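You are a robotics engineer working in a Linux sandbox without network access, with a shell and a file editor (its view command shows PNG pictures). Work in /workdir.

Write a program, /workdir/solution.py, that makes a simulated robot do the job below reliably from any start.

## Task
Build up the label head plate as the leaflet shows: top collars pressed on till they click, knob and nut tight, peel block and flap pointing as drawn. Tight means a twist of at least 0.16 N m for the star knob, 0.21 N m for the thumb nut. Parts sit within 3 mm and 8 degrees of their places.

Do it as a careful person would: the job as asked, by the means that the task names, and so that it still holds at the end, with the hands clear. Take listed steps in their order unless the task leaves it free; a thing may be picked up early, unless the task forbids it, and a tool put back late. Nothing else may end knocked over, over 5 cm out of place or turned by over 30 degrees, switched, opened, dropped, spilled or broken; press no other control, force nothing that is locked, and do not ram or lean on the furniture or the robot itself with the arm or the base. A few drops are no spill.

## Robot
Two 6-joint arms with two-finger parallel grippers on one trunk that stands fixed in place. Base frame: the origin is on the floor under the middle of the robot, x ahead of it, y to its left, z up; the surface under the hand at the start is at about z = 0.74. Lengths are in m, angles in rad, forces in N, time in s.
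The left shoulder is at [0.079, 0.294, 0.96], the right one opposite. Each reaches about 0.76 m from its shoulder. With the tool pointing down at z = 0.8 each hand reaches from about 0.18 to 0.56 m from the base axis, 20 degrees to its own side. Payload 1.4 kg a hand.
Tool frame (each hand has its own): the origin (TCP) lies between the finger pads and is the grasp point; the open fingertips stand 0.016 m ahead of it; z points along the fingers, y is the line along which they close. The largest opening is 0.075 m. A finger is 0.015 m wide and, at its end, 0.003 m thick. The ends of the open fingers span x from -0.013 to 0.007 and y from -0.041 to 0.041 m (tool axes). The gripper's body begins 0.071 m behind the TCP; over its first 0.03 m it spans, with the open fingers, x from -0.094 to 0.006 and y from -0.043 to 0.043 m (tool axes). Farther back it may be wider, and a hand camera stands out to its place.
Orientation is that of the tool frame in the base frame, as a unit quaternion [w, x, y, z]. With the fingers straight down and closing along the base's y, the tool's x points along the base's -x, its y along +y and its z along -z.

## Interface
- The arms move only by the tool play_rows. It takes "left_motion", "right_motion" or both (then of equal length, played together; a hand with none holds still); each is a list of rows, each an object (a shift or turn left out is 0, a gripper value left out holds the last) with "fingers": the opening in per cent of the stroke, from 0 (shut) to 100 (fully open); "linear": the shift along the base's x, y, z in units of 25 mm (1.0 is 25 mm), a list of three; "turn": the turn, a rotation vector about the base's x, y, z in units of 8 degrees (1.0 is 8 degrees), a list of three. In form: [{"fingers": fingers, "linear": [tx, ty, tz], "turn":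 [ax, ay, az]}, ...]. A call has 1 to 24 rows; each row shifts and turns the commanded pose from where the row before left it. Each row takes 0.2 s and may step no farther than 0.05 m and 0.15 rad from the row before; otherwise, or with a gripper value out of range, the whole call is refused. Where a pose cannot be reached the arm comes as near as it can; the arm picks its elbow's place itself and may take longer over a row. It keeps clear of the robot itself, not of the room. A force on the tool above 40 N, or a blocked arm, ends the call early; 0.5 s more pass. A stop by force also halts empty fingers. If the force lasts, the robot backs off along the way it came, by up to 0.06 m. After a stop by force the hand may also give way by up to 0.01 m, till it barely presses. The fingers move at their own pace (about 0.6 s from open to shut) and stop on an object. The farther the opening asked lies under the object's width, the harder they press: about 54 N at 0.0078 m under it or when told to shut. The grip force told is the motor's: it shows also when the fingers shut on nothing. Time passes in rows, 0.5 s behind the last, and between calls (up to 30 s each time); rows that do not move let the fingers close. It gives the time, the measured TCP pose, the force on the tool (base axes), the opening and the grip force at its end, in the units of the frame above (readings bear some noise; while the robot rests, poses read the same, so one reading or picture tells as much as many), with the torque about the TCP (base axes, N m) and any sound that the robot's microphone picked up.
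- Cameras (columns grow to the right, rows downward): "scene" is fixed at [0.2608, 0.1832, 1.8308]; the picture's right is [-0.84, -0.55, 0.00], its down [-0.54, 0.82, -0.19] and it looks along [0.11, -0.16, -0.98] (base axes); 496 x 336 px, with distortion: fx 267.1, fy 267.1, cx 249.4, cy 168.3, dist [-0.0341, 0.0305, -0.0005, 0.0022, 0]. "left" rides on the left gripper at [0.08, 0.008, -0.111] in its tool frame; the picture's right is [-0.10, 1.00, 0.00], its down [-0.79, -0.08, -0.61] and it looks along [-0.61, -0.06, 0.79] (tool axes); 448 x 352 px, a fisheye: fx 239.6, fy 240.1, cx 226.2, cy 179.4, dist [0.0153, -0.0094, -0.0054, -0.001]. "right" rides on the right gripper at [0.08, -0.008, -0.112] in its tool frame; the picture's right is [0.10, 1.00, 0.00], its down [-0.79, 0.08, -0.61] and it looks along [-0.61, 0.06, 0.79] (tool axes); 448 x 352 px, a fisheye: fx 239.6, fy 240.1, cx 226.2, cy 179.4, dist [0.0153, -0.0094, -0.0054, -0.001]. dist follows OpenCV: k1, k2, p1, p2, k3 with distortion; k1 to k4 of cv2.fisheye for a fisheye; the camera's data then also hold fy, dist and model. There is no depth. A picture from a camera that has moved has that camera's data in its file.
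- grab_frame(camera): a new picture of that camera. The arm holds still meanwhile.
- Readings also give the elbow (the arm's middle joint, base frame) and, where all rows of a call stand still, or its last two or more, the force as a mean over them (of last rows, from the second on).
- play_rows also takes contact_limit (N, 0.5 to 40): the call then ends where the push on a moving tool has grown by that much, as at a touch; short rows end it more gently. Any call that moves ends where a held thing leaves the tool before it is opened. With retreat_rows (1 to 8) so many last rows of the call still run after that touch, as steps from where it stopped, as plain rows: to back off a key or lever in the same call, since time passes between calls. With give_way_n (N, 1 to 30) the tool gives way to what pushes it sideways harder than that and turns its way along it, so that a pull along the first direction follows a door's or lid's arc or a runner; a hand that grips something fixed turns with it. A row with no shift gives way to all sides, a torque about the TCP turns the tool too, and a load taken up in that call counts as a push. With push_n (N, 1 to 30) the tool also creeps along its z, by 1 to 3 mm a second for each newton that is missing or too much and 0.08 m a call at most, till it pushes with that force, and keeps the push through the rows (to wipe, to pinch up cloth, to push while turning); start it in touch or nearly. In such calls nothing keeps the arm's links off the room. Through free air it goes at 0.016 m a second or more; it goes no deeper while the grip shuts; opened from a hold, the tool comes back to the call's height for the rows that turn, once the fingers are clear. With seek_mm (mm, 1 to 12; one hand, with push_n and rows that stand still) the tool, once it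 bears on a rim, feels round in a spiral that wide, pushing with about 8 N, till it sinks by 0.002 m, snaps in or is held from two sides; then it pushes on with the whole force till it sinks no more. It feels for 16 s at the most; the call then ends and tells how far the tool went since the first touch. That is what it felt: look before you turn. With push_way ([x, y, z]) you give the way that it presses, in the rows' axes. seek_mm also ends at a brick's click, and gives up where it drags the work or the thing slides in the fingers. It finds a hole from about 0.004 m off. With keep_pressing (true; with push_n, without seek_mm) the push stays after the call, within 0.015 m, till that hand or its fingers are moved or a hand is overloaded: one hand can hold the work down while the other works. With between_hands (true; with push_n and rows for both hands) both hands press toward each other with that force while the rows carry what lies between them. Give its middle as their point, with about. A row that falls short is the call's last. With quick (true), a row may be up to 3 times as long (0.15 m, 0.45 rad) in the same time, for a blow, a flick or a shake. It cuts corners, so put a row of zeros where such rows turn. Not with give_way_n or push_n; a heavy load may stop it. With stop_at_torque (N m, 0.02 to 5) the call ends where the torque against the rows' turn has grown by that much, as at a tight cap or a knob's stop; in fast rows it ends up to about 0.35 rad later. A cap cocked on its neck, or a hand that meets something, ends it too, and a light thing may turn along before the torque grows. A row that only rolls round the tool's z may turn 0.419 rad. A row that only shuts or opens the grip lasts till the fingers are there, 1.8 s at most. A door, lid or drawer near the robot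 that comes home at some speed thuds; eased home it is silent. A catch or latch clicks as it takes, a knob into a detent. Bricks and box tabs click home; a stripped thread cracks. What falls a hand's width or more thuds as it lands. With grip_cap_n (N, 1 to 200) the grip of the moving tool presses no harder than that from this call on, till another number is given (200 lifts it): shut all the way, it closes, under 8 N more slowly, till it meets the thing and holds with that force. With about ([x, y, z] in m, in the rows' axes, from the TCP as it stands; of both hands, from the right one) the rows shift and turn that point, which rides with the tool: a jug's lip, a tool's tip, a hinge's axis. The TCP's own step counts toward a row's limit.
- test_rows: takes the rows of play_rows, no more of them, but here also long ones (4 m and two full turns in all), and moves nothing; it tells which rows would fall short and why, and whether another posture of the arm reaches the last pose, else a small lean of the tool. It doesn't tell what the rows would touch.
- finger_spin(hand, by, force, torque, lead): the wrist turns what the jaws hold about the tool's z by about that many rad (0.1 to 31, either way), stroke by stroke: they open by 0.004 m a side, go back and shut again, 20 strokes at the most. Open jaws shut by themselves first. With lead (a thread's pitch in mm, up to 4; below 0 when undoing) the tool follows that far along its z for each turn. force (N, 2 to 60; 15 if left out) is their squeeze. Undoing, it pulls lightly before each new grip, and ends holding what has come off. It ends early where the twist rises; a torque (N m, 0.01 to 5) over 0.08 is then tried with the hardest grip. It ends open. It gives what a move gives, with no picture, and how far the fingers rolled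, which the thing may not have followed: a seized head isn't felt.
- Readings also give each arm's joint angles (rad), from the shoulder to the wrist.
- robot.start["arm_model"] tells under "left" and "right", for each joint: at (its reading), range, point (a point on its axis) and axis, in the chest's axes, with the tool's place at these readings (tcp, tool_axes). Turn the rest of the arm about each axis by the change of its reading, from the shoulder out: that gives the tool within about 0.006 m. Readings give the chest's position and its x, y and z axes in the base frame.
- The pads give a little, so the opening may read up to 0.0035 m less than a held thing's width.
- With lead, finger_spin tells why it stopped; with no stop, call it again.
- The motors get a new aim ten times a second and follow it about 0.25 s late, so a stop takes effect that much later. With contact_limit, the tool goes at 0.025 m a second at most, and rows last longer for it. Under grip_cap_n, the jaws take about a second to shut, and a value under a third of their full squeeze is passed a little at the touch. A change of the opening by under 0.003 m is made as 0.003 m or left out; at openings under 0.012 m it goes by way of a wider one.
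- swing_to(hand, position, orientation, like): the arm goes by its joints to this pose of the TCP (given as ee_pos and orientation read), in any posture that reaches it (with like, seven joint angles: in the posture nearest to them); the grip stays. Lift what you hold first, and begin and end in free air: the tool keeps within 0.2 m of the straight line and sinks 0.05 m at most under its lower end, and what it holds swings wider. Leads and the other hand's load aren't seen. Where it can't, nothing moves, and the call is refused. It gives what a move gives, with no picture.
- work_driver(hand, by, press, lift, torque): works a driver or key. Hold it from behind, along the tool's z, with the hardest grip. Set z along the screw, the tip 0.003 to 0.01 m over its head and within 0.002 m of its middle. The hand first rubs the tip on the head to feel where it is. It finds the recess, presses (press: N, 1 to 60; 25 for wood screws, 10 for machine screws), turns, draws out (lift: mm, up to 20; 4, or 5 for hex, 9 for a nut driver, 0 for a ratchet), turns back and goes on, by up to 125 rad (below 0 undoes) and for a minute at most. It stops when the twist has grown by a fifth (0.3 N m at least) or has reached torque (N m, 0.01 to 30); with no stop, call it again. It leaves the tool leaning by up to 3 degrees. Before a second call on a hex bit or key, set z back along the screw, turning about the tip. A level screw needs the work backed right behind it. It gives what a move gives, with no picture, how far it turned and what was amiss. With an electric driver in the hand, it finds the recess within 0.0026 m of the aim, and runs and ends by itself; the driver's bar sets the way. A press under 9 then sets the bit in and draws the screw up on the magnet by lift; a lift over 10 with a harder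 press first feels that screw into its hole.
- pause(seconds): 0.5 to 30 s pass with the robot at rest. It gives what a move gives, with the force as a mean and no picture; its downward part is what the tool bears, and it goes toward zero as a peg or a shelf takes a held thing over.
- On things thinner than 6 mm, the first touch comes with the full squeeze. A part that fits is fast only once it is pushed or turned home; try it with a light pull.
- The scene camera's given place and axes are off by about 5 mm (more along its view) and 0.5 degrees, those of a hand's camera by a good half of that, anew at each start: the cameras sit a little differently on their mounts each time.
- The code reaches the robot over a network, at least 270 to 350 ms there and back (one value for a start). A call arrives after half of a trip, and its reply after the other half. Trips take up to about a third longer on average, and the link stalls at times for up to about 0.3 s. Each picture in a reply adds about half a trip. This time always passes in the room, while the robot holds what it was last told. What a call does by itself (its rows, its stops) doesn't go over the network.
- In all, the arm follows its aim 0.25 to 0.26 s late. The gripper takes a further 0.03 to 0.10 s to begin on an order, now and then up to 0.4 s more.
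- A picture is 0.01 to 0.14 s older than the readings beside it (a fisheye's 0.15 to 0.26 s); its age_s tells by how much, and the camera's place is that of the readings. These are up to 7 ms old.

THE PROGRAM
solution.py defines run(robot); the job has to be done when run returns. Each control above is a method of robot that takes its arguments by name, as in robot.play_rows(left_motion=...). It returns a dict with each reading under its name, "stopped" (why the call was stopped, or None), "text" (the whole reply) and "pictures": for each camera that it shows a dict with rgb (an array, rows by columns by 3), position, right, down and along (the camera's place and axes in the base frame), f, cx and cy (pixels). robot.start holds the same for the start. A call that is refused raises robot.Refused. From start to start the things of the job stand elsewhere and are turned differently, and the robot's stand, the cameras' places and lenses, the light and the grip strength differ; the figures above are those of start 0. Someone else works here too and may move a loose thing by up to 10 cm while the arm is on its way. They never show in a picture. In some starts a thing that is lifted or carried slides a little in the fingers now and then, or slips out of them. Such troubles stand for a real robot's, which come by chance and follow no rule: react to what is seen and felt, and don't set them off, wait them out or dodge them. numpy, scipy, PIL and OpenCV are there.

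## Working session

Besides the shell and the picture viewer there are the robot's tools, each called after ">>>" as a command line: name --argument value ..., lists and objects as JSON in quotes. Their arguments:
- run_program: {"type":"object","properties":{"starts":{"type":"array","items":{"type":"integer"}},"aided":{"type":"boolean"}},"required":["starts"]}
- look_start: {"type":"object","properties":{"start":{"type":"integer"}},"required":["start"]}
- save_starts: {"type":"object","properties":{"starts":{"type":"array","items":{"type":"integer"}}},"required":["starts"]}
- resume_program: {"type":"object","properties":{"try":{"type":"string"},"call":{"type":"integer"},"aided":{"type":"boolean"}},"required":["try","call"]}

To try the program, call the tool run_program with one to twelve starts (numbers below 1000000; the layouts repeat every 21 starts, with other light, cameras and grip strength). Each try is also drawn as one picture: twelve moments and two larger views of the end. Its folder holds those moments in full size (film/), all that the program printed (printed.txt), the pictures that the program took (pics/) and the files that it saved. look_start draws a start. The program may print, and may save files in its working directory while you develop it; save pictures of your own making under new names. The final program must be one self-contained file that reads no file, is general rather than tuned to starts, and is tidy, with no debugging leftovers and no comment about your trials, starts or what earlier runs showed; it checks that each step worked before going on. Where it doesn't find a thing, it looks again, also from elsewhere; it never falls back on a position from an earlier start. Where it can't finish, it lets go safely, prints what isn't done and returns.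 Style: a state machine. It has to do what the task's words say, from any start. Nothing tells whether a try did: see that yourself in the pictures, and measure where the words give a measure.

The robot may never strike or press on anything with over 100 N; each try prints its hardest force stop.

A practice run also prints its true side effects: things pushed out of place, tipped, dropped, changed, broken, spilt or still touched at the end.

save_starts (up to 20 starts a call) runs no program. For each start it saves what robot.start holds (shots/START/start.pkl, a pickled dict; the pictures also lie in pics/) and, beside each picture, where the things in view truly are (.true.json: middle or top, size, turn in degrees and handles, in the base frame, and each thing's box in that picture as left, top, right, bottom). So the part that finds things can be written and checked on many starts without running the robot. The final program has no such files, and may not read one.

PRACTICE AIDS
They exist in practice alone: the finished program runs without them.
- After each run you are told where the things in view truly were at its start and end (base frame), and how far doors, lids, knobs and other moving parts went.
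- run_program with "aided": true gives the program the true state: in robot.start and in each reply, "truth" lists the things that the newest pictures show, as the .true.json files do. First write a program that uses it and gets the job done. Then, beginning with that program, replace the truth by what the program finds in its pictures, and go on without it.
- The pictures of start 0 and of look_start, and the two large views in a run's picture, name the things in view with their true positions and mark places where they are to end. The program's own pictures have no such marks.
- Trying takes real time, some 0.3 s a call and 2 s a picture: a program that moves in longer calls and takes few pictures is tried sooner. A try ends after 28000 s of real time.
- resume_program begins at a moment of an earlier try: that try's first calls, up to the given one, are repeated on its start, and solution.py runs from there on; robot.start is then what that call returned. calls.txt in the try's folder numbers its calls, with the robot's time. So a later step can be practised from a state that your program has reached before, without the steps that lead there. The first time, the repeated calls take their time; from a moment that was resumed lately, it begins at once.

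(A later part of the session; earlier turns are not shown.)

```bash
cd /workdir; cat src/00_head.py src/10_geometry.py src/20_belief.py
```

```text
"""Builds up the label head plate in the order of its leaflet."""

import math

import cv2
import numpy as np
from scipy.ndimage import gaussian_filter1d
from scipy.spatial import ConvexHull
from scipy.spatial.transform import Rotation

# ----------------------------------------------------------------------------------------------
# Geometry
# ----------------------------------------------------------------------------------------------

MM = 0.001
DEG = math.pi / 180
UP = np.array([0.0, 0.0, 1.0])
TOOL_DOWN = np.diag([-1.0, 1.0, -1.0])


def rotation(vector):
    return cv2.Rodrigues(np.asarray(vector, float))[0]


def rotation_vector(matrix):
    return Rotation.from_matrix(matrix).as_rotvec()


def wrap(angle, period=2 * math.pi):
    return (angle + period / 2) % period - period / 2


def unit(vectors):
    return vectors / np.maximum(np.linalg.norm(vectors, axis=-1, keepdims=True), 1e-12)


def direction(angle):
    return np.array([math.cos(angle), math.sin(angle), 0.0])


def bearing(vector):
    return math.atan2(vector[1], vector[0])


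class Pose:
    """A rigid placement: rotation matrix R and position p."""

    def __init__(self, R, p):
        self.R, self.p = np.array(R, float), np.array(p, float)

    @classmethod
    def level(cls, position, yaw=0.0):
        return cls(rotation(UP * yaw), position)

    @classmethod
    def tool(cls, position, heading, tilt=0.0):
        """Fingers down, their tips leaning by tilt towards heading, the camera on the other side."""
        return cls(rotation(UP * heading) @ rotation([0, -tilt, 0]) @ TOOL_DOWN, position)

    def __matmul__(self, other):
        return Pose(self.R @ other.R, self.R @ other.p + self.p)

    def inverse(self):
        return Pose(self.R.T, -self.R.T @ self.p)

    def apply(self, points):
        return np.asarray(points) @ self.R.T + self.p

    def local(self, points):
        return (np.asarray(points) - self.p) @ self.R

    def shifted(self, shift):
        return Pose(self.R, self.p + shift)

    def raised(self, height):
        return self.shifted(UP * height)

    def nudged(self, twist):
        return Pose(rotation(twist[3:]) @ self.R, self.p + twist[:3])

    def twist_to(self, other):
        return np.r_[other.p - self.p, rotation_vector(other.R @ self.R.T)]

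    @property
    def yaw(self):
        return bearing(self.R[:, 0])

    @property
    def lean(self):
        return math.acos(min(1.0, self.R[2, 2]))


class Solid:
    """A convex volume around the given corners."""

    def __init__(self, corners):
        self.corners = np.asarray(corners, float)
        planes = np.unique(ConvexHull(self.corners).equations.round(6), axis=0)
        self.normals, self.offsets = planes[:, :3], planes[:, 3]

    def distance(self, points):
        """A lower bound of each point's distance; negative inside."""
        return (points @ self.normals.T + self.offsets).max(axis=-1)

    def hides(self, eye, points, margin):
        """Whether the volume, grown by margin, lies between the eye and each point."""
        start = self.normals @ eye + self.offsets - margin
        slope = (points - eye) @ self.normals.T
        crossing = -start / np.where(np.abs(slope) < 1e-12, 1e-12, slope)
        enter = np.where(slope < 0, crossing, 0.0).max(axis=-1)
        leave = np.where(slope >= 0, crossing, 1.0).min(axis=-1)
        return np.maximum(enter, 0.0) < np.minimum(leave, 1.0)


class Chain:
    """Nominal kinematics of one arm: a turret, three parallel pitch joints, a yaw and a roll."""

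    JOINTS = [0, 1, 3, 4, 5, 6]

    def __init__(self, model, chest):
        self.zero = np.array(model["at"])[self.JOINTS]
        self.limits = np.array(model["range"])[self.JOINTS]
        self.points = chest.apply(np.array(model["point"])[self.JOINTS])
        self.axes = unit(np.array(model["axis"])[self.JOINTS] @ chest.R.T)
        axes = Rotation.from_matrix(np.array(model["tool_axes"]).T).as_matrix()
        self.tool = chest @ Pose(axes, model["tcp"])
        self.base = self.points[0]
        self.outward = np.cross(self.axes[1], UP)
        wrist = self.points[5] + self.axes[5] * ((self.points[4] - self.points[5]) @ self.axes[5])
        self.wrist_in_tool = self.tool.local(wrist)
        flat = [complex((p - self.base) @ self.outward, p[2]) for p in (*self.points[1:4], wrist)]
        self.shoulder = flat[0]
        self.links = np.diff(flat)
        self.wrist_zero = self._wrist_angles(self.tool.R, self.outward)

    def frames(self, joints):
        """The tool's pose, and each joint's point and axis."""
        link, points, axes = Pose(np.eye(3), np.zeros(3)), [], []
        for point, axis, angle in zip(self.points, self.axes, joints - self.zero):
            points.append(link.apply(point))
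            axes.append(link.R @ axis)
            turn = rotation(axis * angle)
            link = link @ Pose(turn, point - turn @ point)
        return link @ self.tool, np.array(points), np.array(axes)

    def forward(self, joints):
        return self.frames(joints)[0]

    @staticmethod
    def _wrist_angles(R, outward):
        """Pitch, sideways swing and roll of the tool relative to the arm's plane."""
        across = np.cross(UP, outward)
        along = R[:, 2]
        return np.array([math.atan2(along @ outward, -along[2]),
                         math.asin(np.clip(along @ across, -1, 1)),
                         math.atan2(R[:, 0] @ across, R[:, 1] @ across)])

    def solve(self, pose):
        """Elbow-up joint angles for a pose, and the stretch that is left (below 0: out of reach)."""
        wrist = pose.apply(self.wrist_in_tool) - self.base * [1, 1, 0]
        outward = unit(wrist * [1, 1, 0])
        pitch, swing, roll = self._wrist_angles(pose.R, outward) - self.wrist_zero
        span = complex(wrist @ outward, wrist[2]) - self.shoulder - self.links[2] * np.exp(1j * pitch)
        upper, fore = np.abs(self.links[:2])
        spare = upper + fore - abs(span)
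        rise = math.acos(np.clip((upper ** 2 + abs(span) ** 2 - fore ** 2) / (2 * upper * abs(span)), -1, 1))
        upper_link = span / abs(span) * np.exp(1j * rise) * upper
        first = np.angle(upper_link / self.links[0])
        second = np.angle((span - upper_link) / self.links[1])
        signs = np.sign([self.axes[0] @ UP, -1, -1, -1, self.axes[4] @ self.outward,
                         self.axes[5] @ self.tool.R[:, 2]])
        change = [wrap(bearing(outward) - bearing(self.outward)), first, second - first, pitch - second,
                  swing, roll]
        joints = self.zero + signs * change
        joints[5] = wrap(joints[5])
        return joints, spare

    def room(self, joints):
        """The least angle to a joint's stop."""
        return min((joints - self.limits[:, 0]).min(), (self.limits[:, 1] - joints).min())


# ----------------------------------------------------------------------------------------------
# Belief: one Kalman filter over the arms' calibration and the poses of all things
# ----------------------------------------------------------------------------------------------

def spread(across, vertical, lean, yaw):
    """Standard deviations of a pose, given in mm and degrees."""
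    return np.array([across * MM, across * MM, vertical * MM, lean * DEG, lean * DEG, yaw * DEG])


class Variable:
    """Six numbers of the belief: a Pose or a vector."""

    def __init__(self, value, slot):
        self.value, self.slot = value, slot

    def set(self, origin, change):
        self.value = origin.nudged(change) if isinstance(origin, Pose) else origin + change


class Belief:
    def __init__(self):
        self.variables = []
        self.covariance = np.zeros((0, 0))

    def new(self, value, sigma):
        size = len(self.covariance)
        variable = Variable(value, slice(size, size + 6))
        self.variables.append(variable)
        self.covariance = np.pad(self.covariance, (0, 6))
        self.loosen(variable, sigma)
        return variable

    def loosen(self, variable, sigma):
        self.covariance[variable.slot, variable.slot] += np.diag(np.square(sigma))

    def fade(self, variable, kept, sigma):
        """Keeps only a share of each number's past; the rest is new and unknown by sigma."""
        self.covariance[variable.slot] *= kept[:, None]
        self.covariance[:, variable.slot] *= kept
        self.loosen(variable, sigma * np.sqrt(1 - kept ** 2))

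    def reset(self, variable, value, sigma):
        variable.value = value
        self.fade(variable, np.zeros(6), sigma)

    def redefine(self, variable, function, inputs):
        """Makes the variable stand for a pose that is a function of other variables."""
        jacobian = self.jacobian(function, inputs)
        variable.value = function()
        self.covariance[variable.slot] = jacobian @ self.covariance
        self.covariance[:, variable.slot] = self.covariance @ jacobian.T

    def jacobian(self, function, inputs, step=1e-5):
        jacobian, pose = np.zeros((6, len(self.covariance))), function()
        for variable in inputs:
            origin = variable.value
            for column, change in enumerate(np.eye(6) * step, variable.slot.start):
                variable.set(origin, change)
                jacobian[:, column] = pose.twist_to(function()) / step
            variable.value = origin
        return jacobian

    def uncertainty(self, function, inputs):
        jacobian = self.jacobian(function, inputs)
        return jacobian @ self.covariance @ jacobian.T

    def fuse(self, function, inputs, measured, information, slope=np.zeros(6)):
        """Takes in a measurement of a pose, whose cost is quadratic in the twist from `measured`."""
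        origins = [variable.value for variable in self.variables]
        change = np.zeros(len(self.covariance))
        for _ in range(2):
            jacobian = self.jacobian(function, inputs)
            shared = self.covariance @ jacobian.T
            gain = shared @ np.linalg.inv(np.eye(6) + information @ jacobian @ shared)
            change = -gain @ (slope + information @ (measured.twist_to(function()) - jacobian @ change))
            for variable, origin in zip(self.variables, origins):
                variable.set(origin, change[variable.slot])
        self.covariance -= gain @ information @ shared.T
        self.covariance = (self.covariance + self.covariance.T) / 2


class Thing:
    """A rigid thing that stands free, sits on another thing or is held by an arm."""

    def __init__(self, shape, belief):
        self.shape, self.belief = shape, belief
        self.variable = belief.new(Pose.level(np.zeros(3)), np.zeros(6))
        self.parent = None
        self.found = False

    @property
    def pose(self):
        return self.parent.pose @ self.variable.value if self.parent else self.variable.value

    @property
    def inputs(self):
        return {self.variable} | (self.parent.inputs if self.parent else set())

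    def put(self, pose, sigma, parent=None):
        self.parent, self.found = parent, True
        self.belief.reset(self.variable, pose, sigma)

    def attach(self, parent):
        """Hands the thing over to another parent, right where it is."""
        if parent:
            self.belief.redefine(self.variable, lambda: parent.pose.inverse() @ self.pose,
                                 self.inputs | parent.inputs)
        else:
            self.belief.redefine(self.variable, lambda: self.pose, self.inputs)
        self.parent = parent

    def loosen(self, sigma):
        self.belief.loosen(self.variable, sigma)

    def constrain(self, pose, sigma):
        """Takes in what is known of the pose in the parent's frame; an infinite sigma leaves it open."""
        self.belief.fuse(lambda: self.variable.value, {self.variable}, pose, np.diag(1 / np.square(sigma)))
```

```bash
cd /workdir; cat src/30_shapes.py src/40_vision.py
```

```text
# ----------------------------------------------------------------------------------------------
# Shapes (sizes in mm; a part's origin is under the middle of its hole, the plate's on its top face)
# ----------------------------------------------------------------------------------------------

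TABLE = 0.740
TRAY_FLOOR = TABLE + 4 * MM
PLATE_TOP = TABLE + 15 * MM


def circle(diameter, x=0.0, y=0.0, sides=28):
    angles = np.arange(sides) * 2 * math.pi / sides
    return np.c_[np.cos(angles), np.sin(angles)] * diameter / 2 / math.cos(math.pi / sides) + [x, y]


def rectangle(length, width, x=0.0, y=0.0):
    return np.array([[-1, -1], [1, -1], [1, 1], [-1, 1]]) * [length / 2, width / 2] + [x, y]


def at_height(points, height):
    return np.c_[points[:, :2], np.full(len(points), height)]


def trace(corners, spacing):
    """Evenly spaced points on a counter-clockwise polygon, with their outward normals."""
    points, normals = [], []
    for start, end in zip(corners, np.roll(corners, -1, axis=0)):
        count = max(1, round(np.linalg.norm(end - start) / spacing))
        points += [start + (end - start) * (k + 0.5) / count for k in range(count)]
        normals += [np.cross(unit(end - start), UP)] * count
    return np.array(points), np.array(normals)


class Prism(Solid):
    def __init__(self, outline, low, high, spacing=2.5):
        outline = np.asarray(outline, float) * MM
        self.low, self.high = low * MM, high * MM
        self.top = at_height(outline, self.high)
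        super().__init__(np.r_[self.top, at_height(outline, self.low)])
        self.rim, self.outward = trace(self.top, spacing * MM)
        self.side_normals = np.cross(unit(np.roll(self.top, -1, axis=0) - self.top), UP)
        self.levels = np.arange(self.low + spacing * MM, self.high - spacing * MM / 2, spacing * MM)

    def rim_edges(self, chosen=slice(None)):
        return self.rim[chosen], self.outward[chosen], np.cross(UP, self.outward[chosen])

    def edges(self, eye, creases):
        """Points, outward normals and tangents of the edges that show from the eye."""
        facing = ((eye - self.rim) * self.outward).sum(axis=1) > 0
        points, normals, tangents = self.rim_edges(facing)
        found = [self.rim_edges(creases | ~facing), (at_height(points, self.low), normals, tangents)]
        front = ((eye - self.top) * self.side_normals).sum(axis=1) > 0
        for k in np.flatnonzero(front != np.roll(front, 1)):
            count = len(self.levels)
            normal = unit(self.side_normals[k] + self.side_normals[k - 1])
            found.append((np.c_[np.tile(self.top[k, :2], (count, 1)), self.levels],
                          np.tile(normal, (count, 1)), np.tile(UP, (count, 1))))
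        return found


class Shape:
    """Convex prisms with holes in their top; `period` is the turn after which it looks the same."""

    def __init__(self, name, prisms, holes=(), period=0.0, creases=True, extras=()):
        self.name, self.prisms, self.period, self.creases = name, prisms, period * DEG, creases
        self.solids = prisms + list(extras)
        self.height = max(prism.high for prism in prisms)
        self.holes = [Prism(hole, 0, self.height / MM, spacing=2) for hole in holes]
        self.corners = np.vstack([solid.corners for solid in self.solids])
        self.radius = np.linalg.norm(self.corners[:, :2], axis=1).max()

    def edges(self, eye):
        found = []
        for prism in self.prisms:
            points, normals, tangents = map(np.vstack, zip(*prism.edges(eye, self.creases)))
            shown = np.ones(len(points), bool)
            for other in self.solids:
                if other is not prism:
                    beside = at_height(points + normals * MM, 0) + UP * np.clip(
                        points[:, 2:], prism.low + MM, prism.high - MM)
                    shown &= ~other.hides(eye, points, -0.2 * MM) & (other.distance(beside) > 0)
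            found.append((points[shown], normals[shown], tangents[shown]))
        found += [hole.rim_edges() for hole in self.holes]
        return tuple(map(np.vstack, zip(*found)))


POSTS = [(-118, 46), (-78, -42), (-22, 46)]
PIN, STUD, FLAP_POST, SHAFT = (-4, -44), (50, -44), (116, -44), (92, 42)
DIGITS = [(-91.2, 28.8), (-51.3, -61.1), (4.8, 27.4)]

PLATE = Shape("plate", [Prism(rectangle(300, 170), -10, 0, spacing=5)], creases=False, period=360, extras=[
    *(Prism(circle(10, *post, sides=8), 0, 53) for post in POSTS),
    Prism(circle(8, *PIN, sides=8), 0, 25.5), Prism(circle(8, *STUD, sides=8), 0, 33),
    Prism(rectangle(8, 8, *FLAP_POST), 0, 29.5),
    Prism(rectangle(12, 12, *SHAFT), 0, 33), Prism(circle(8, *SHAFT, sides=8), 33, 53)])
FLAT_COLLAR = Shape("flat collar", [Prism(circle(36), 0, 12)], [circle(11, sides=16)])
GUIDE_ROLLER = Shape("guide roller", [Prism(circle(22.6), 0, 26)], [circle(11, sides=16)])
CLIP_COLLAR = Shape("clip-on collar", [Prism(circle(36), 0, 4.5), Prism(circle(21), 4.5, 19)])
DRIVE_ROLLER = Shape("drive roller", [Prism(circle(44), 0, 34)], [rectangle(12.4, 12.4)], period=90)
CLAMP_DISC = Shape("clamp disc", [Prism(circle(34), 0, 9)], [circle(8.6, sides=16)])
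STAR_KNOB = Shape("star knob", [Prism(circle(36), 8, 19)], period=72)
PEEL_BLOCK = Shape("peel block", [Prism([(-17.2, -12), (90, -12), (90, -7), (67.5, 12), (-17.2, 12)], 0, 18)],
                   [circle(8.6, sides=16), circle(8.6, 54, sides=16)], period=360)
THUMB_NUT = Shape("thumb nut", [Prism(circle(16), 0, 5), Prism(circle(26.5), 5, 16)], [circle(8, sides=16)])
FLAP = Shape("flap", [Prism(circle(21), 0, 26), Prism(rectangle(39, 3, 29.5), 0.5, 25)],
             [rectangle(8.5, 8.5)], period=360)

FINGER = np.array([(7, 0, 16), (7, 3, 16), (-5, 0, 16), (-5, 3, 16), (7, 25, -54), (7, 25, -70), (7, 0, -70),
                   (-60, 0, -60), (-60, 25, -60), (-20, 0, -3)]) * MM
FINGERS = [Solid(FINGER), Solid(FINGER * [1, -1, 1])]
PALM = Solid(np.array([(x, y, z) for x in (-94, 8) for y in (-62, 62) for z in (-64, -170)]) * MM)


# ----------------------------------------------------------------------------------------------
# Vision: fitting a shape's edges to a hand camera's picture
# ----------------------------------------------------------------------------------------------

FIT_FLOOR = np.diag(np.square(spread(0.15, 0.3, 0.05, 0.05)))
PLATE_CONTRAST = np.array([-0.6, 1.35, -0.4])


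def camera_pose(picture):
    axes = np.column_stack([picture["right"], picture["down"], picture["along"]])
    return Pose(Rotation.from_matrix(axes).as_matrix(), picture["position"])


class View:
    """One fisheye picture. Points are given in the camera's frame."""

    def __init__(self, arm, picture):
        self.arm = arm
        self.image = np.asarray(picture["rgb"], np.float32)
        self.focal = np.array([picture["f"], picture["fy"]])
        self.centre = np.array([picture["cx"], picture["cy"]])
        self.warp = np.r_[1.0, picture["dist"]][::-1]

    def project(self, points):
        off_axis = np.maximum(np.hypot(points[..., 0], points[..., 1]), 1e-9)
        angle = np.minimum(np.arctan2(off_axis, points[..., 2]), 1.3)
        scale = angle * np.polyval(self.warp, angle ** 2) / off_axis
        return points[..., :2] * scale[..., None] * self.focal + self.centre

    def sample(self, pixels):
        grid = pixels.astype(np.float32).reshape(len(pixels), -1, 2)
        colours = cv2.remap(self.image, grid, None, cv2.INTER_LINEAR, borderMode=cv2.BORDER_REPLICATE)
        return colours.reshape(*pixels.shape[:-1], 3)

    def framed(self, pixels, border=4):
        size = np.array(self.image.shape[1::-1])
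        inside = ((pixels > border) & (pixels < size - 1 - border)).all(axis=-1)
        return inside & (np.linalg.norm((pixels - self.centre) / self.focal, axis=-1) < 1.0)

    def shows(self, points, things=(), margin=1.5 * MM):
        """Whether each point is in the picture, with neither the hand nor the things before it."""
        shown = self.framed(self.project(points))
        solids = self.arm.hand_solids(self.arm.mount.value.inverse())
        to_camera = self.arm.camera.inverse()
        solids += [(solid, pose) for thing in things for pose in [to_camera @ thing.pose]
                   for solid in thing.shape.solids]
        for solid, pose in solids:
            shown &= ~solid.hides(pose.local(np.zeros(3)), pose.local(points), margin)
        return shown

    def find_edges(self, pixels, normals, reach, contrast):
        """How far along its normal the likeliest edge lies from each pixel, and how strong it is."""
        steps = np.arange(-reach - 2, reach + 2.1, 0.5)
        sideways = normals[:, None, None, ::-1] * [1, -1] * np.array([-1.0, 0.0, 1.0])[:, None]
        lines = pixels[:, None, None] + normals[:, None, None] * steps[:, None, None] + sideways
        change = 2 * gaussian_filter1d(self.sample(lines).mean(axis=2), 1.5, axis=1, order=1)
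        strength = np.linalg.norm(change, axis=2) / math.sqrt(3) if contrast is None else change @ contrast
        before, middle, after = strength[:, 3:-5], strength[:, 4:-4], strength[:, 5:-3]
        peaks = np.where((middle >= before) & (middle > after), np.maximum(middle, 0), 0)
        best = np.arange(len(pixels)), (np.sqrt(peaks) / (1 + (steps[4:-4] / reach) ** 2)).argmax(axis=1)
        bend = np.minimum(before[best] - 2 * middle[best] + after[best], -1e-6)
        return steps[4:-4][best[1]] + np.clip(0.25 * (before[best] - after[best]) / bend, -0.5, 0.5), peaks[best]


class Fit:
    """The pose of a shape in the camera's frame that suits both the picture and a prior guess."""

    def __init__(self, view, shape, guess, covariance, reaches, others=()):
        self.view, self.shape, self.pose = view, shape, guess
        self.information, self.slope = np.zeros((6, 6)), np.zeros(6)
        self.count, self.share, self.quality = 0, 0.0, 0.0
        for reach in reaches:
            if not self._match(reach, others):
                self.quality = 0.0
                return
            for _ in range(3):
                self._weigh(0.12 * reach + 0.05)
                away = guess.twist_to(self.pose)
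                goal = covariance @ np.linalg.solve(np.eye(6) + self.information @ covariance,
                                                    self.information @ away - self.slope)
                self.pose = guess.nudged(goal)
        misses = self._weigh(0.4)
        self.quality = np.mean(self.strong * (np.abs(misses) < 0.8))

    def _match(self, reach, others):
        points, outward, tangents = self.shape.edges(self.pose.local(np.zeros(3)))
        shown = self.view.shows(self.pose.apply(points), others)
        self.count, self.share = shown.sum(), shown.mean()
        if self.count < 12:
            return False
        self.points = points[shown]
        pixels, beside, ahead = (self.view.project(self.pose.apply(self.points + offset * 0.1 * MM))
                                 for offset in (0, outward[shown], tangents[shown]))
        self.normals = unit(ahead - pixels)[:, ::-1] * [1, -1]
        self.normals *= np.sign(((beside - pixels) * self.normals).sum(axis=1))[:, None]
        contrast = PLATE_CONTRAST if self.shape is PLATE else None
        offsets, strength = self.view.find_edges(pixels, self.normals, reach, contrast)
        self.edges = pixels + self.normals * offsets[:, None]
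        self.strong = (strength > 2.0) & self.view.framed(self.edges)
        self.trust = self.strong * strength / (strength + 4.0)
        return True

    def _weigh(self, scale):
        points = self.pose.apply(self.points)
        misses, *moved = (((self.view.project(points + shift) - self.edges) * self.normals).sum(axis=1)
                          for shift in (0, *np.eye(3) * 1e-5))
        gradient = (np.column_stack(moved) - misses[:, None]) / 1e-5
        rows = np.c_[gradient, np.cross(points - self.pose.p, gradient)]
        weights = self.trust / (scale ** 2 + misses ** 2)
        self.information, self.slope = rows.T @ (rows * weights[:, None]), rows.T @ (misses * weights)
        return misses

    def fuse_into(self, thing):
        arm = self.view.arm
        damping = np.linalg.inv(np.eye(6) + self.information @ FIT_FLOOR)
        thing.belief.fuse(lambda: arm.camera.inverse() @ thing.pose, thing.inputs | arm.camera_inputs,
                          self.pose, damping @ self.information, damping @ self.slope)


def fit_thing(view, thing, others=(), slack=None):
    """Fits a thing where it is believed to be, searching as widely as that belief is unsure."""
    def relative():
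        return view.arm.camera.inverse() @ thing.pose

    guess = relative()
    covariance = thing.belief.uncertainty(relative, thing.inputs | view.arm.camera_inputs)
    if slack is not None:
        axes = np.kron(np.eye(2), view.arm.camera.R.T)
        covariance += axes @ np.diag(np.square(slack)) @ axes.T
    shift, turn = (math.sqrt(np.trace(block)) for block in (covariance[:3, :3], covariance[3:, 3:]))
    blur = (shift + turn * thing.shape.radius / 2) / np.linalg.norm(guess.p) * view.focal[0]
    reaches = [reach for reach in (30, 20, 12, 7, 4) if reach < 2.5 * blur] + [2.5, 2]
    return Fit(view, thing.shape, guess, covariance, reaches, others)
```

```bash
cd /workdir; cat src/50_arm.py dev/x_common.py dev/harness.py dev/lib.py build.sh
```

```text
# ----------------------------------------------------------------------------------------------
# Arms: true poses in, rows out
# ----------------------------------------------------------------------------------------------

STROKE = 0.075
ROW_SHIFT, ROW_TURN = 0.025, 8 * DEG
JOINT_OFFSET = np.array([0.6, 0.8, 0.8, 3.0, 3.0, 3.0]) * DEG
JOINT_PLAY = np.array([0.13, 0.1, 0.12, 0.22, 0.16, 0.16]) * DEG


def eased(course, step=0.028):
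    """Poses along course(0..1), one for each row, that start and end gently."""
    samples = [course(share) for share in np.linspace(0, 1, 9)]
    twists = np.array([a.twist_to(b) for a, b in zip(samples, samples[1:])])
    rows = 8 * max(np.linalg.norm(twists[:, :3], axis=1).max() / step,
                   np.linalg.norm(twists[:, 3:], axis=1).max() / 0.085)
    shares = np.linspace(0, 1, math.ceil(rows + min(1.0, 5 * rows) + 1e-6) + 1)[1:]
    return [course(share) for share in shares ** 2 * (3 - 2 * shares)]


def line(start, goal, step=0.028):
    twist = start.twist_to(goal)
    return eased(lambda share: start.nudged(twist * share), step)


class Arm:
    def __init__(self, robot, side, belief):
        self.robot, self.side, self.belief = robot, side, belief
        start = robot.start
        chest = Pose(np.array(start["chest axes"]).T, start["chest position"])
        self.chain = Chain(start["arm_model"][side], chest)
        self.stand = belief.new(Pose.level(np.zeros(3)), spread(14, 6, 0.3, 0))
        self.offsets = belief.new(np.zeros(6), JOINT_OFFSET)
        self.play = belief.new(np.zeros(6), JOINT_PLAY)
        self.joints = self.chain.zero
        self._read(start)
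        self.aim = self.reading
        self.nominal_mount = self.reading.inverse() @ camera_pose(start["pictures"][side])
        self.mount = belief.new(self.nominal_mount, spread(3, 3, 0.3, 0.3))
        self.inputs = {self.stand, self.offsets, self.play}
        self.camera_inputs = self.inputs | {self.mount}

    def _read(self, reply):
        w, x, y, z = reply[self.side + "_orientation"]
        self._take_reading(Pose(Rotation.from_quat([x, y, z, w]).as_matrix(), reply[self.side + "_ee_pos"]))
        self.gap = reply[self.side + "_finger_gap"]
        self.force = np.array(reply.get(self.side + "_mean force", reply[self.side + "_ft_force"]))
        return reply

    def _take_reading(self, reading):
        joints, _ = self.chain.solve(reading)
        kept = np.exp(-np.maximum(np.abs(joints - self.joints) / DEG - 0.15, 0.0) / 3)
        self.play.value = self.play.value * kept
        self.belief.fade(self.play, kept, JOINT_PLAY)
        self.reading, self.joints = reading, joints

    @property
    def pose(self):
        """Where the tool truly is."""
        return self.pose_at(self.joints)

    @property
    def camera(self):
        return self.pose @ self.mount.value

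    @property
    def base(self):
        return self.stand.value.apply(self.chain.base) * [1, 1, 0]

    def pose_at(self, joints):
        return self.stand.value @ self.chain.forward(joints + self.offsets.value + self.play.value)

    def joints_for(self, pose):
        return self.chain.solve(self.stand.value.inverse() @ pose)[0] - self.offsets.value - self.play.value

    def reaches(self, pose, spare=10 * MM):
        joints, stretch = self.chain.solve(self.stand.value.inverse() @ pose)
        joints -= self.offsets.value
        return (stretch > spare and self.chain.room(joints) > 3 * DEG
                and self.chain.solve(self.chain.forward(joints))[1] > spare)

    def hand_solids(self, tool, gap=None):
        half = tool.R[:, 1] * (self.gap if gap is None else gap) / 2
        return [(FINGERS[0], tool.shifted(half)), (FINGERS[1], tool.shifted(-half)), (PALM, tool)]

    def look(self):
        """A picture taken after the arm has come to rest."""
        for _ in range(4):
            before = self.reading
            picture = self.robot.grab_frame(camera=self.side)["pictures"][self.side]
            self._take_reading(camera_pose(picture) @ self.nominal_mount.inverse())
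            if np.linalg.norm(self.reading.p - before.p) < 0.45 * MM:
                break
        return View(self, picture)

    def call(self, control, **arguments):
        reply = self._read(getattr(self.robot, control)(**arguments))
        self.aim = self.reading
        return reply

    def play_twists(self, twists, gap=None, **options):
        rows = [{"linear": (twist[:3] / ROW_SHIFT).tolist(), "turn": (twist[3:] / ROW_TURN).tolist()}
                for twist in twists]
        if gap is not None:
            rows[0]["fingers"] = float(np.clip(100 * gap / STROKE, 0, 100))
        for first in range(0, len(rows), 24):
            reply = self.call("play_rows", **{self.side + "_motion": rows[first:first + 24]}, **options)
            if reply["stopped"]:
                break
        return reply

    def follow(self, poses, gap=None, heed=0.6, **options):
        """One row to each of the true poses. The next move makes up for the share `heed` of the miss."""
        aims = [self.aim] + [self.chain.forward(self.joints_for(pose)) for pose in poses]
        reply = self.play_twists([a.twist_to(b) for a, b in zip(aims, aims[1:])], gap, **options)
        if not reply["stopped"]:
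            self.aim = aims[-1].nudged(aims[-1].twist_to(self.reading) * heed)
        return reply

    @property
    def target(self):
        """The true pose from which the next rows start."""
        return self.pose_at(self.chain.solve(self.aim)[0])

    def arc(self, start, goal):
        """A way by the joints that never sinks under the straight one."""
        first, last = self.joints_for(start), self.joints_for(goal)

        def course(share):
            pose = self.pose_at(first + (last - first) * share)
            return pose.raised(max(0.0, start.p[2] + (goal.p[2] - start.p[2]) * share - pose.p[2]))

        return eased(course)

    def slide(self, goal, step=0.028, gap=None, **options):
        return self.follow(line(self.target, goal, step) + [goal] * 2, gap, **options)

    def travel(self, goal, height, gap=None):
        """Straight up to the given height of the tool, across, and down to the goal."""
        start = self.target
        lifted, above = (pose.raised(max(0.0, height - pose.p[2])) for pose in (start, goal))
        return self.follow(line(start, lifted) + self.arc(lifted, above) + line(above, goal) + [goal] * 2, gap)

    def set_gap(self, gap, **options):
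        return self.follow([self.target] * 2, gap, heed=0.0, **options)
PAD=np.array([0,0,10])*MM
def tpose(t):
    SH={'label head plate':PLATE,'flat collar':FLAT_COLLAR,'guide roller':GUIDE_ROLLER,'clip-on collar':CLIP_COLLAR,'drive roller':DRIVE_ROLLER,'clamp disc':CLAMP_DISC,'star knob':STAR_KNOB,'peel block':PEEL_BLOCK,'thumb nut':THUMB_NUT,'wipe-down flap':FLAP}
    if t['name'] not in SH: return None,None
    sh=SH[t['name']]; y=t['yaw']*DEG; c=np.array(t['centre'],float); c[2]=PLATE_TOP if sh is PLATE else t['foot_top_z'][0]
    c-=direction(y)*{FLAP:.0193,PEEL_BLOCK:.0363}.get(sh,0)
    return sh,Pose.level(c,y)
U=np.array([1e3,1e3,1e3,57.3,57.3,57.3])
def grip_at(point,heading,tilt):
    t=Pose.tool(point,heading,tilt); return t.shifted(-t.R@PAD)
class X:
    def __init__(s,r):
        s.r=r; s.B=B=Belief(); s.arms={h:Arm(r,h,B) for h in('left','right')}; s.things=[]
        for t in r.start['truth']:
            sh,p=tpose(t)
            if sh: th=Thing(sh,B); th.put(p,spread(1,.5,.1,.5) if sh is PLATE else spread(1.5,1,.1,3)); s.things.append(th)
        s.plate=s.of(PLATE)[0]
    def of(s,sh): return [t for t in s.things if t.shape is sh]
    def near(s,th): return [o for o in s.things if o is not th and (th is s.plate or o is s.plate or np.linalg.norm(o.pose.p-th.pose.p)<.15)]
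    def see(s,a,*things,say=False):
        v=a.look(); o=[]
        for th in (s.plate,*things):
            f=fit_thing(v,th,s.near(th)); ok=f.quality>(.8 if th is s.plate else .5)
            p0=th.pose
            if ok: f.fuse_into(th)
            o.append('%s n%d q%.2f%s'%(th.shape.name[:5],f.count,f.quality,'' if ok else '!'))
        if say: print('   see',*o)
        return v
    def park(s,a):
        sg=1 if a.side=='left' else -1
        a.travel(Pose.tool(a.base+direction(sg*65*DEG)*0.28+UP*0.95,sg*65*DEG),0.92,gap=STROKE)
    def az(s,a,p): return bearing(p-a.base)
    def calibrate(s,a):
        c=s.plate.pose.p; az=s.az(a,c); r=min(np.linalg.norm((c-a.base)[:2])+.03,.47)
        for dr,daz,z,roll,tilt in[(-.03,0,.92,0,8),(-.08,0,.88,0,-10),(0,8,.88,55,5),(0,-8,.88,-55,5),(.03,0,.87,0,20)]:
            g=Pose.tool(a.base+direction(az+daz*DEG)*(r+dr)+UP*z,az+roll*DEG,tilt*DEG)
            if a.reaches(g): a.travel(g,.87); s.see(a,say=True)
    def tilt_for(s,a,pts,head=None):
        for t in range(0,50,5):
            if all(a.reaches(grip_at(p+UP*h,s.az(a,p) if head is None else head,t*DEG)) for p in pts for h in(0,.07)): return t*DEG
    def drag(s,a,post,shift):
        p=s.plate.pose.apply([post[0]*MM,post[1]*MM,.025]); tilt=s.tilt_for(a,[p]); h=s.az(a,p)
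        a.travel(grip_at(p+UP*.06,h,tilt),.86,gap=.04); s.see(a,say=True)
        p=s.plate.pose.apply([post[0]*MM,post[1]*MM,.025]); g=grip_at(p,h,tilt)
        a.slide(g,.015); a.set_gap(0); print('grip',a.gap,'tilt',tilt/DEG)
        p0=s.plate.pose; s0=a.pose; goal=g.shifted(shift)
        rep=a.slide(goal,.008); print('drag',rep['stopped'],a.force,'lag',a.pose.twist_to(goal)*U)
        a.play_twists([goal.twist_to(a.pose)/3]*3); print('relaxed',a.force,'moved',s0.twist_to(a.pose)*U)
        a.set_gap(.04); d=(a.pose.p-s0.p)*[1,1,0]; a.slide(a.pose.raised(.07),.015)
        a.look(); t=[t for t in s.r.log[-1][2]['truth'] if 'plate' in t['name']][0]
        s.plate.put(tpose(t)[1],spread(3,.5,.1,1)); s.see(a,say=True); print('plate',p0.p*1e3,p0.yaw/DEG,'->',s.plate.pose.p*1e3,s.plate.pose.yaw/DEG)
    def pick(s,a,th,hq,width,tilt,head=None,x=0):
        pt=lambda: th.pose.apply([x*MM,0,hq*MM]); h=s.az(a,pt()) if head is None else head
        a.travel(grip_at(pt()+UP*.07,h,tilt),.87,gap=min(STROKE,width*MM+.022)); th.loosen(spread(1,.5,0,1)); s.see(a,th,say=True)
        a.slide(grip_at(pt()+UP*.025,h,tilt),.012); s.see(a,th,say=True)
        g=grip_at(pt(),h,tilt); a.slide(g,.01); e=a.pose.twist_to(g)*U
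        if np.linalg.norm(e[:3])>1.2: a.slide(g)
        print('at grasp',e,a.pose.twist_to(g)*U); s.see(a,th)
        a.set_gap(0); print('gap',a.gap*1e3)
        th.attach(a); v=th.variable.value; print('in hand',v.apply([x*MM,0,hq*MM])*1e3,np.array(v.R[:,2]))
        th.loosen(np.array([.5*MM,3*MM,.5*MM,1*DEG,.7*DEG,1*DEG]))
        c=v.apply([x*MM,0,hq*MM]); th.constrain(v.shifted([0,-c[1],0]),np.array([np.inf,.3*MM,np.inf,np.inf,np.inf,np.inf]))
        s.see(a,th,say=True); a.slide(a.pose.raised(.05),.015); s.see(a,th,say=True)
        v=th.variable.value; print('in hand',v.apply([x*MM,0,hq*MM])*1e3,np.array(v.R[:,2]))
        return tilt
    def tool_for(s,a,th,post,z,head=None,yaw=None,off=(0,0)):
        """tool pose which puts the held part upright over the post"""
        g=th.variable.value; p=s.plate.pose.apply([post[0]*MM,post[1]*MM,z*MM])+[off[0]*MM,off[1]*MM,0]
        T=Pose.level(p,0)@g.inverse()
        if yaw is None: yaw=(s.az(a,p) if head is None else head)+math.pi/2-bearing(T.R[:,1])
        return Pose.level(p,yaw)@g.inverse()
    def rel(s,a,th,post): 
        q=s.plate.pose.inverse()@th.pose; d=q.p-[post[0]*MM,post[1]*MM,0]
        return np.r_[s.plate.pose.R@d*1e3,q.lean/DEG,wrap(q.yaw)/DEG]
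    def hover(s,a,th,post,top,first=True,**k):
        if first: a.travel(s.tool_for(a,th,post,max(top+20,65),**k),.87); s.see(a,th,say=True)
        else: a.slide(s.tool_for(a,th,post,top+16,**k),.012,heed=.3)
        a.slide(s.tool_for(a,th,post,top+9,**k),.004); s.see(a,th)
        a.slide(s.tool_for(a,th,post,top+5,**k),.002,heed=.5); s.see(a,th)
    def wobble(s,a,th,post,top,rad,rate,depth,n=5,spin=0,**k):
        g=s.tool_for(a,th,post,top,**k); zs=np.arange(3,-depth,-rate); ph=np.random.rand()*7
        P=[g.shifted(direction(ph+i*2*math.pi/n)*rad*MM*min(1,(len(zs)-1-i)/2)+UP*z*MM) for i,z in enumerate(zs)]
        return a.follow(P+[P[-1]]*2,heed=0)
    def let_go(s,a,th,width):
        a.set_gap(min(STROKE,width*MM+.012)); th.attach(s.plate); a.slide(a.pose.raised(.07),.015)
    def truth(s,a,name):
        a.look(); T=s.r.log[-1][2]['truth']; P=[tpose(t)[1] for t in T if 'plate' in t['name']][0]
        print('  truth',[(np.round(P.local(t['centre'])*1e3).tolist(),t['tilt'],round(wrap(t['yaw']*DEG-P.yaw)/DEG)) for t in T if name in t['name'] and np.abs(P.local(t['centre'])[:2]/[.15,.085]).max()<1],P.p*1e3,round(P.yaw/DEG))


# ---- dev harness
import pickle
np.set_printoptions(precision=2, suppress=True, linewidth=170)
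FITS = []
class Rec:
    def __init__(s, robot):
        s.r = robot; s.log = [('start', {}, robot.start)]; s.start = robot.start; s.Refused = robot.Refused; s.truth = robot.start.get('truth')
    def __getattr__(s, n):
        f = getattr(s.r, n)
        def g(**k):
            r = f(**k); s.log.append((n, k, r)); return r
        return g
    def save(s):
        pickle.dump(s.log, open('log.pkl', 'wb')); pickle.dump(FITS, open('fits.pkl', 'wb'))
_fuse = Fit.fuse_into
def _logged(self, thing):
    px = self.view.project(self.pose.apply(self.points))
    FITS.append((len(self.view.arm.robot.log) - 1, self.shape.name, px, self.edges, self.strong, self.quality))
    _fuse(self, thing)
Fit.fuse_into = _logged
if 'run' in globals(): main = run
def run(robot):
    r = Rec(robot)
    try: main(r)
    finally: r.save()
import sys; sys.path[:0]=['/workdir','/workdir/tmp']
import os; os.system('/workdir/build.sh lib')
from sol import *
import tools_m as M, pickle, glob, time
np.set_printoptions(precision=2, suppress=True, linewidth=170)
class Fake:
    def __init__(s,start): s.start=start
SH={'label head plate':PLATE,'flat collar':FLAT_COLLAR,'guide roller':GUIDE_ROLLER,'clip-on collar':CLIP_COLLAR,'drive roller':DRIVE_ROLLER,'clamp disc':CLAMP_DISC,'star knob':STAR_KNOB,'peel block':PEEL_BLOCK,'thumb nut':THUMB_NUT,'wipe-down flap':FLAP}
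def tpose(t):
    sh=SH[t['name']]; y=t['yaw']*DEG; c=np.array(t['centre'],float); c[2]=PLATE_TOP if sh is PLATE else t['foot_top_z'][0]
    c-=direction(y)*{FLAP:.0193,PEEL_BLOCK:.0363}.get(sh,0)
    return Pose.level(c,y)
def setview(arm,rep):
    pic=rep['pictures'][arm.side]; arm._take_reading(camera_pose(pic)@arm.nominal_mount.inverse()); return View(arm,pic)
def overlay(rgb,items,z=3,box=None):
    im=M.up(M.gam(rgb,0.7),z).copy()
    for px,ed,st in items:
        for p,e,s in zip(px,ed,st):
            cv2.circle(im,tuple(((p+.5)*z*16-8).astype(int)),12,(255,0,0),-1,shift=4)
            if s: cv2.circle(im,tuple(((e+.5)*z*16-8).astype(int)),10,(0,255,0),-1,shift=4)
    if box is not None: x,y,w=[int(v*z) for v in box]; im=np.pad(im,((w,w),(w,w),(0,0)))[y:y+2*w,x:x+2*w]
    return im
def fitpx(f): return f.view.project(f.pose.apply(f.points)),f.edges,f.strong
#!/bin/sh
# build.sh final | dev | exp FILE | lib
cd /workdir
case $1 in
 final) cat src/*.py > solution.py;;
 dev) cat src/*.py dev/harness.py $2 > solution.py;;
 lib) cat src/*.py > tmp/sol.py;;
esac
```

```bash
cd /workdir; cat tools_m.py; cat dev/e_x.py; cat runs/017_start12/printed.txt | head -80; ls runs/017_start12 runs/017_start12/pics | head -40
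```

```text
import pickle, numpy as np, cv2, json
def load(s): return pickle.load(open(f'shots/{s}/start.pkl','rb'))
def mont(ims, cols, path):
    h=max(i.shape[0] for i in ims); w=max(i.shape[1] for i in ims)
    rows=(len(ims)+cols-1)//cols
    M=np.zeros((rows*h,cols*w,3),np.uint8)
    for k,i in enumerate(ims):
        r,c=divmod(k,cols); M[r*h:r*h+i.shape[0],c*w:c*w+i.shape[1]]=i
    cv2.imwrite(path,M[:,:,::-1])
def truth(s):
    th={}
    for c in ['scene','left','right']:
        for t in json.load(open(f'shots/{s}/pics/000_{c}.true.json'))['things']:
            th[(t['name'],tuple(t['centre']))]=t
    return list(th.values())
def ray(p,uv):
    uv=np.array(uv,float).reshape(-1,1,2)
    K=np.array([[p['f'],0,p['cx']],[0,p.get('fy',p['f']),p['cy']],[0,0,1]])
    if p.get('model')=='fisheye': n=cv2.fisheye.undistortPoints(uv,K,np.array(p['dist'],float)).reshape(-1,2)
    else: n=cv2.undistortPoints(uv,K,np.array(p.get('dist',np.zeros(5)),float)).reshape(-1,2)
    return n[:,:1]*np.array(p['right'])+n[:,1:]*np.array(p['down'])+np.array(p['along'])
def onz(p,uv,z):
    d=ray(p,uv); o=np.array(p['position']); return o+d*((z-o[2])/d[:,2:3])
def proj(p,P):
    P=np.asarray(P,float); sh=P.shape[:-1]
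    d=P.reshape(-1,3)-np.array(p['position'])
    x,y,z=d@np.array(p['right']),d@np.array(p['down']),d@np.array(p['along'])
    k=p['dist']
    if p['model']=='fisheye':
        r=np.hypot(x,y)+1e-12; t=np.arctan2(r,z); t2=t*t
        s=t*(1+t2*(k[0]+t2*(k[1]+t2*(k[2]+t2*k[3]))))/r
        u,v=x*s,y*s
    else:
        a,b=x/z,y/z; r2=a*a+b*b; s=1+r2*(k[0]+r2*(k[1]+r2*k[4]))
        u=a*s+2*k[2]*a*b+k[3]*(r2+2*a*a); v=b*s+k[2]*(r2+2*b*b)+2*k[3]*a*b
    return np.stack([u*p['f']+p['cx'],v*p['fy']+p['cy']],-1).reshape(sh+(2,))
def rect(p,o,ex,ey,w,h,res):
    X,Y=np.meshgrid((np.arange(int(w/res))+.5)*res-w/2,(np.arange(int(h/res))+.5)*res-h/2)
    uv=proj(p,np.array(o)+X[...,None]*np.array(ex)+Y[...,None]*np.array(ey)).astype(np.float32)
    return cv2.remap(p['rgb'],uv[...,0],uv[...,1],cv2.INTER_CUBIC)
def gain(im,q=99):
    return np.clip(im*(245/np.percentile(im,q)),0,255).astype(np.uint8)
import glob
def rundir(n=None):
    return sorted(glob.glob('runs/*'))[-1] if n is None else glob.glob(f'runs/{n:03d}_*')[0]
def log(n=None): return pickle.load(open(rundir(n)+'/log.pkl','rb'))
def pics(n=None): return [list(x[2]['pictures'].values())[0] for x in log(n) if x[0]=='grab_frame']
def up(im,f): return cv2.resize(im,None,fx=f,fy=f,interpolation=cv2.INTER_CUBIC)
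def gam(im,g=0.6): return (255*(im/255.)**g).astype(np.uint8)
def lab(im,s):
    im=np.ascontiguousarray(im); cv2.putText(im,str(s),(3,15),0,0.55,(255,255,0),1); return im
def main(r):
    s=X(r); L,R=s.arms['left'],s.arms['right']; a=R
    s.park(L); s.calibrate(R)
    for sh in (STAR_KNOB,THUMB_NUT):
        p=s.of(sh)[0].pose.p
        for h,d,z,t in[(0,.0,.06,0),(0,.06,.05,0),(0,-.0,.04,35),(40,.03,.05,20)]:
            az=s.az(a,p)+h*DEG; g=Pose.tool(p+direction(az)*d+UP*z,az,t*DEG)
            if a.reaches(g): a.travel(g,.85); s.see(a,*[t for t in s.things if t is not s.plate and t.shape is not STAR_KNOB and np.linalg.norm(t.pose.p-p)<.15])
    th=s.of(CLAMP_DISC)[0]; post=SHAFT
    s.pick(a,th,6.5,34,0); s.hover(a,th,post,53)
    for name,rad,rate in[('S1',0,1),('S2',1.2,.6),('S3',2.2,.6)]:
      for k in range(10):
        s.hover(a,th,post,53,first=False); e0=s.rel(a,th,post)
        s.wobble(a,th,post,53,rad,rate,9); e1=s.rel(a,th,post)
        pl,hd=s.plate.pose,th.variable.value
        v=a.look(); f=fit_thing(v,s.plate,[th],slack=spread(2,2,.7,.7)); g=fit_thing(v,th,[s.plate],slack=spread(.5,.5,1,0)); q=f.pose.inverse()@g.pose
        print(name,e0[:3],'->',e1[:3],'seen',pl.R@(q.p*1e3-[*post,0]),'%.1f'%(q.lean/DEG),a.force)
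    a.slide(s.tool_for(a,th,post,75),.01)
   see plate n132 q1.00
   see plate n125 q1.00
   see plate n117 q1.00
   see plate n107 q1.00
   see plate n105 q0.97
   see plate n21 q1.00 clamp n102 q0.81
   see plate n0 q0.00! clamp n102 q0.69
at grasp [ 0.43 -1.78 -2.04 -0.2  -0.08  0.11] [ 0.73 -1.38 -2.02 -0.24 -0.18  0.11]
gap 32.0
in hand [-1.28  2.23 11.04] [ 0.01 -0.01 -1.  ]
   see plate n0 q0.00! clamp n73 q0.64
   see plate n0 q0.00! clamp n70 q0.76
in hand [-1.94 -0.24 10.69] [ 0.03 -0.01 -1.  ]
   see plate n79 q1.00 clamp n70 q0.89
S1 [ 0.62 -0.02 59.49] -> [ 0.72  0.67 47.08] seen [ 1.03  0.78 46.82] 2.0 [0.73 0.06 1.2 ]
S1 [-0.69  0.73 60.38] -> [ 1.07  1.17 49.28] seen [ 0.96  1.11 49.18] 1.8 [-2.83 -0.97  0.12]
S1 [ 0.35  0.15 58.58] -> [ 1.53  0.85 49.32] seen [ 1.21  0.86 49.15] 1.8 [2.42 1.16 0.66]
S1 [ 0.47  0.22 60.02] -> [ 1.51  0.17 49.75] seen [ 0.85  0.83 49.62] 1.5 [1.59 0.09 0.77]
S1 [ 1.17  0.01 61.36] -> [ 1.26  0.17 48.5 ] seen [ 1.09  0.33 48.35] 1.9 [-0.4   0.06  1.53]
S1 [ 0.58  0.31 58.83] -> [ 1.09 -0.27 49.87] seen [ 0.98  0.2  49.77] 1.7 [-3.57 -0.82  0.83]
S1 [ 1.37  0.65 62.  ] -> [ 1.    0.59 48.86] seen [ 1.01  0.33 48.74] 1.9 [2.92 0.67 0.67]
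S1 [ 0.85  0.42 61.26] -> [ 1.09 -0.   46.81] seen [ 1.07  0.26 46.87] 1.7 [-0.78  0.07  0.35]
S1 [ 0.76 -0.36 58.73] -> [ 1.91  0.45 49.38] seen [ 1.53  0.37 49.59] 1.6 [0.68 0.44 0.85]
S1 [ 1.68  0.45 61.52] -> [ 1.3   0.38 46.61] seen [ 1.33  0.22 46.5 ] 1.8 [-0.12  0.01  0.39]
S2 [ 0.23  0.33 58.4 ] -> [ 1.31  0.4  48.06] seen [ 1.12  0.26 48.  ] 1.7 [-1.49 -0.43  0.05]
S2 [ 0.47  1.08 61.54] -> [ 1.46 -0.51 46.54] seen [ 1.44 -0.09 46.66] 1.9 [-4.12 -1.49  0.43]
S2 [ 1.86  0.52 60.65] -> [ 1.01  0.02 46.71] seen [ 1.47 -0.01 46.55] 1.9 [-0.21 -0.02  0.15]
S2 [ 1.65  0.67 62.4 ] -> [ 1.15  0.63 46.21] seen [ 1.24  0.29 46.15] 1.5 [-0.22  0.2   0.5 ]
S2 [ 2.03 -0.05 60.92] -> [ 1.35  0.4  45.88] seen [ 1.54  0.04 45.7 ] 1.5 [-1.89 -0.57  0.91]
S2 [ 0.07  0.07 59.31] -> [ 0.95  0.7  47.65] seen [ 1.12  0.29 47.84] 1.7 [-3.14 -1.67  0.09]
S2 [ 1.29  0.68 61.5 ] -> [ 1.32  0.64 45.97] seen [ 1.72  0.44 46.16] 1.6 [ 0.29 -0.01 -0.2 ]
S2 [-0.35 -0.07 56.89] -> [ 1.17  0.28 47.04] seen [ 1.29  0.14 47.33] 1.7 [-4.41 -1.39 -0.03]
S2 [-0.73  0.07 58.4 ] -> [ 1.15  0.83 48.06] seen [ 1.22  0.26 48.46] 1.8 [-3.9  -1.45  0.14]
S2 [ 2.31  0.58 62.4 ] -> [ 0.9   0.35 45.37] seen [ 1.27  0.25 45.16] 1.6 [-0.87 -0.16  0.36]
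S3 [ 0.46  0.61 59.77] -> [ 1.53  0.61 46.25] seen [ 1.7   0.68 46.32] 1.9 [ 1.88  0.69 -0.27]
S3 [ 3.25  1.51 62.84] -> [ 1.35 -0.6  42.66] seen [ 1.11  0.35 42.4 ] 1.7 [-2.15 -0.59 -0.83]
S3 [ 0.33 -0.13 60.13] -> [ 1.19 -0.22 43.62] seen [ 1.31  0.09 43.52] 1.5 [ 0.82 -0.05  0.87]
S3 [-0.27 -0.17 59.  ] -> [ 0.86  0.48 46.16] seen [ 1.14  0.3  46.36] 1.9 [1.42 0.58 0.23]
S3 [-0.08  0.17 59.11] -> [ 1.01  0.56 42.73] seen [ 1.3   0.39 42.81] 1.4 [-0.55  0.12 -0.21]
S3 [ 1.32  0.48 61.46] -> [ 1.48  0.21 44.16] seen [ 1.23  0.65 44.03] 1.4 [3.71 1.25 0.5 ]
S3 [ 0.84  0.2  59.56] -> [ 0.64  0.58 44.71] seen [ 1.1   0.57 44.81] 1.7 [1.61 0.46 0.12]
S3 [ 0.84  0.8  60.02] -> [ 1.   -0.   46.42] seen [ 1.41  0.22 46.28] 1.8 [-5.73 -2.   -0.64]
S3 [ 2.28  0.69 61.5 ] -> [ 0.54  0.82 42.83] seen [ 1.    0.41 42.75] 1.4 [1.87 0.45 0.97]
S3 [ 0.87  0.74 59.93] -> [ 0.69  0.19 44.92] seen [ 1.08  0.27 44.96] 1.5 [-0.64 -0.37 -0.12]
runs/017_start12:
calls.txt
film
film.png
fits.pkl
log.pkl
pics
printed.txt
solution.py

runs/017_start12/pics:
000_left.json
000_left.png
000_right.json
000_right.png
000_scene.json
000_scene.png
004_right.json
004_right.png
005_right.json
005_right.png
007_right.json
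007_right.png
008_right.json
008_right.png
011_right.json
011_right.png
012_right.json
012_right.png
017_right.json
017_right.png
018_right.json
018_right.png
021_right.json
021_right.png
022_right.json
022_right.png
025_right.json
025_right.png
026_right.json
```

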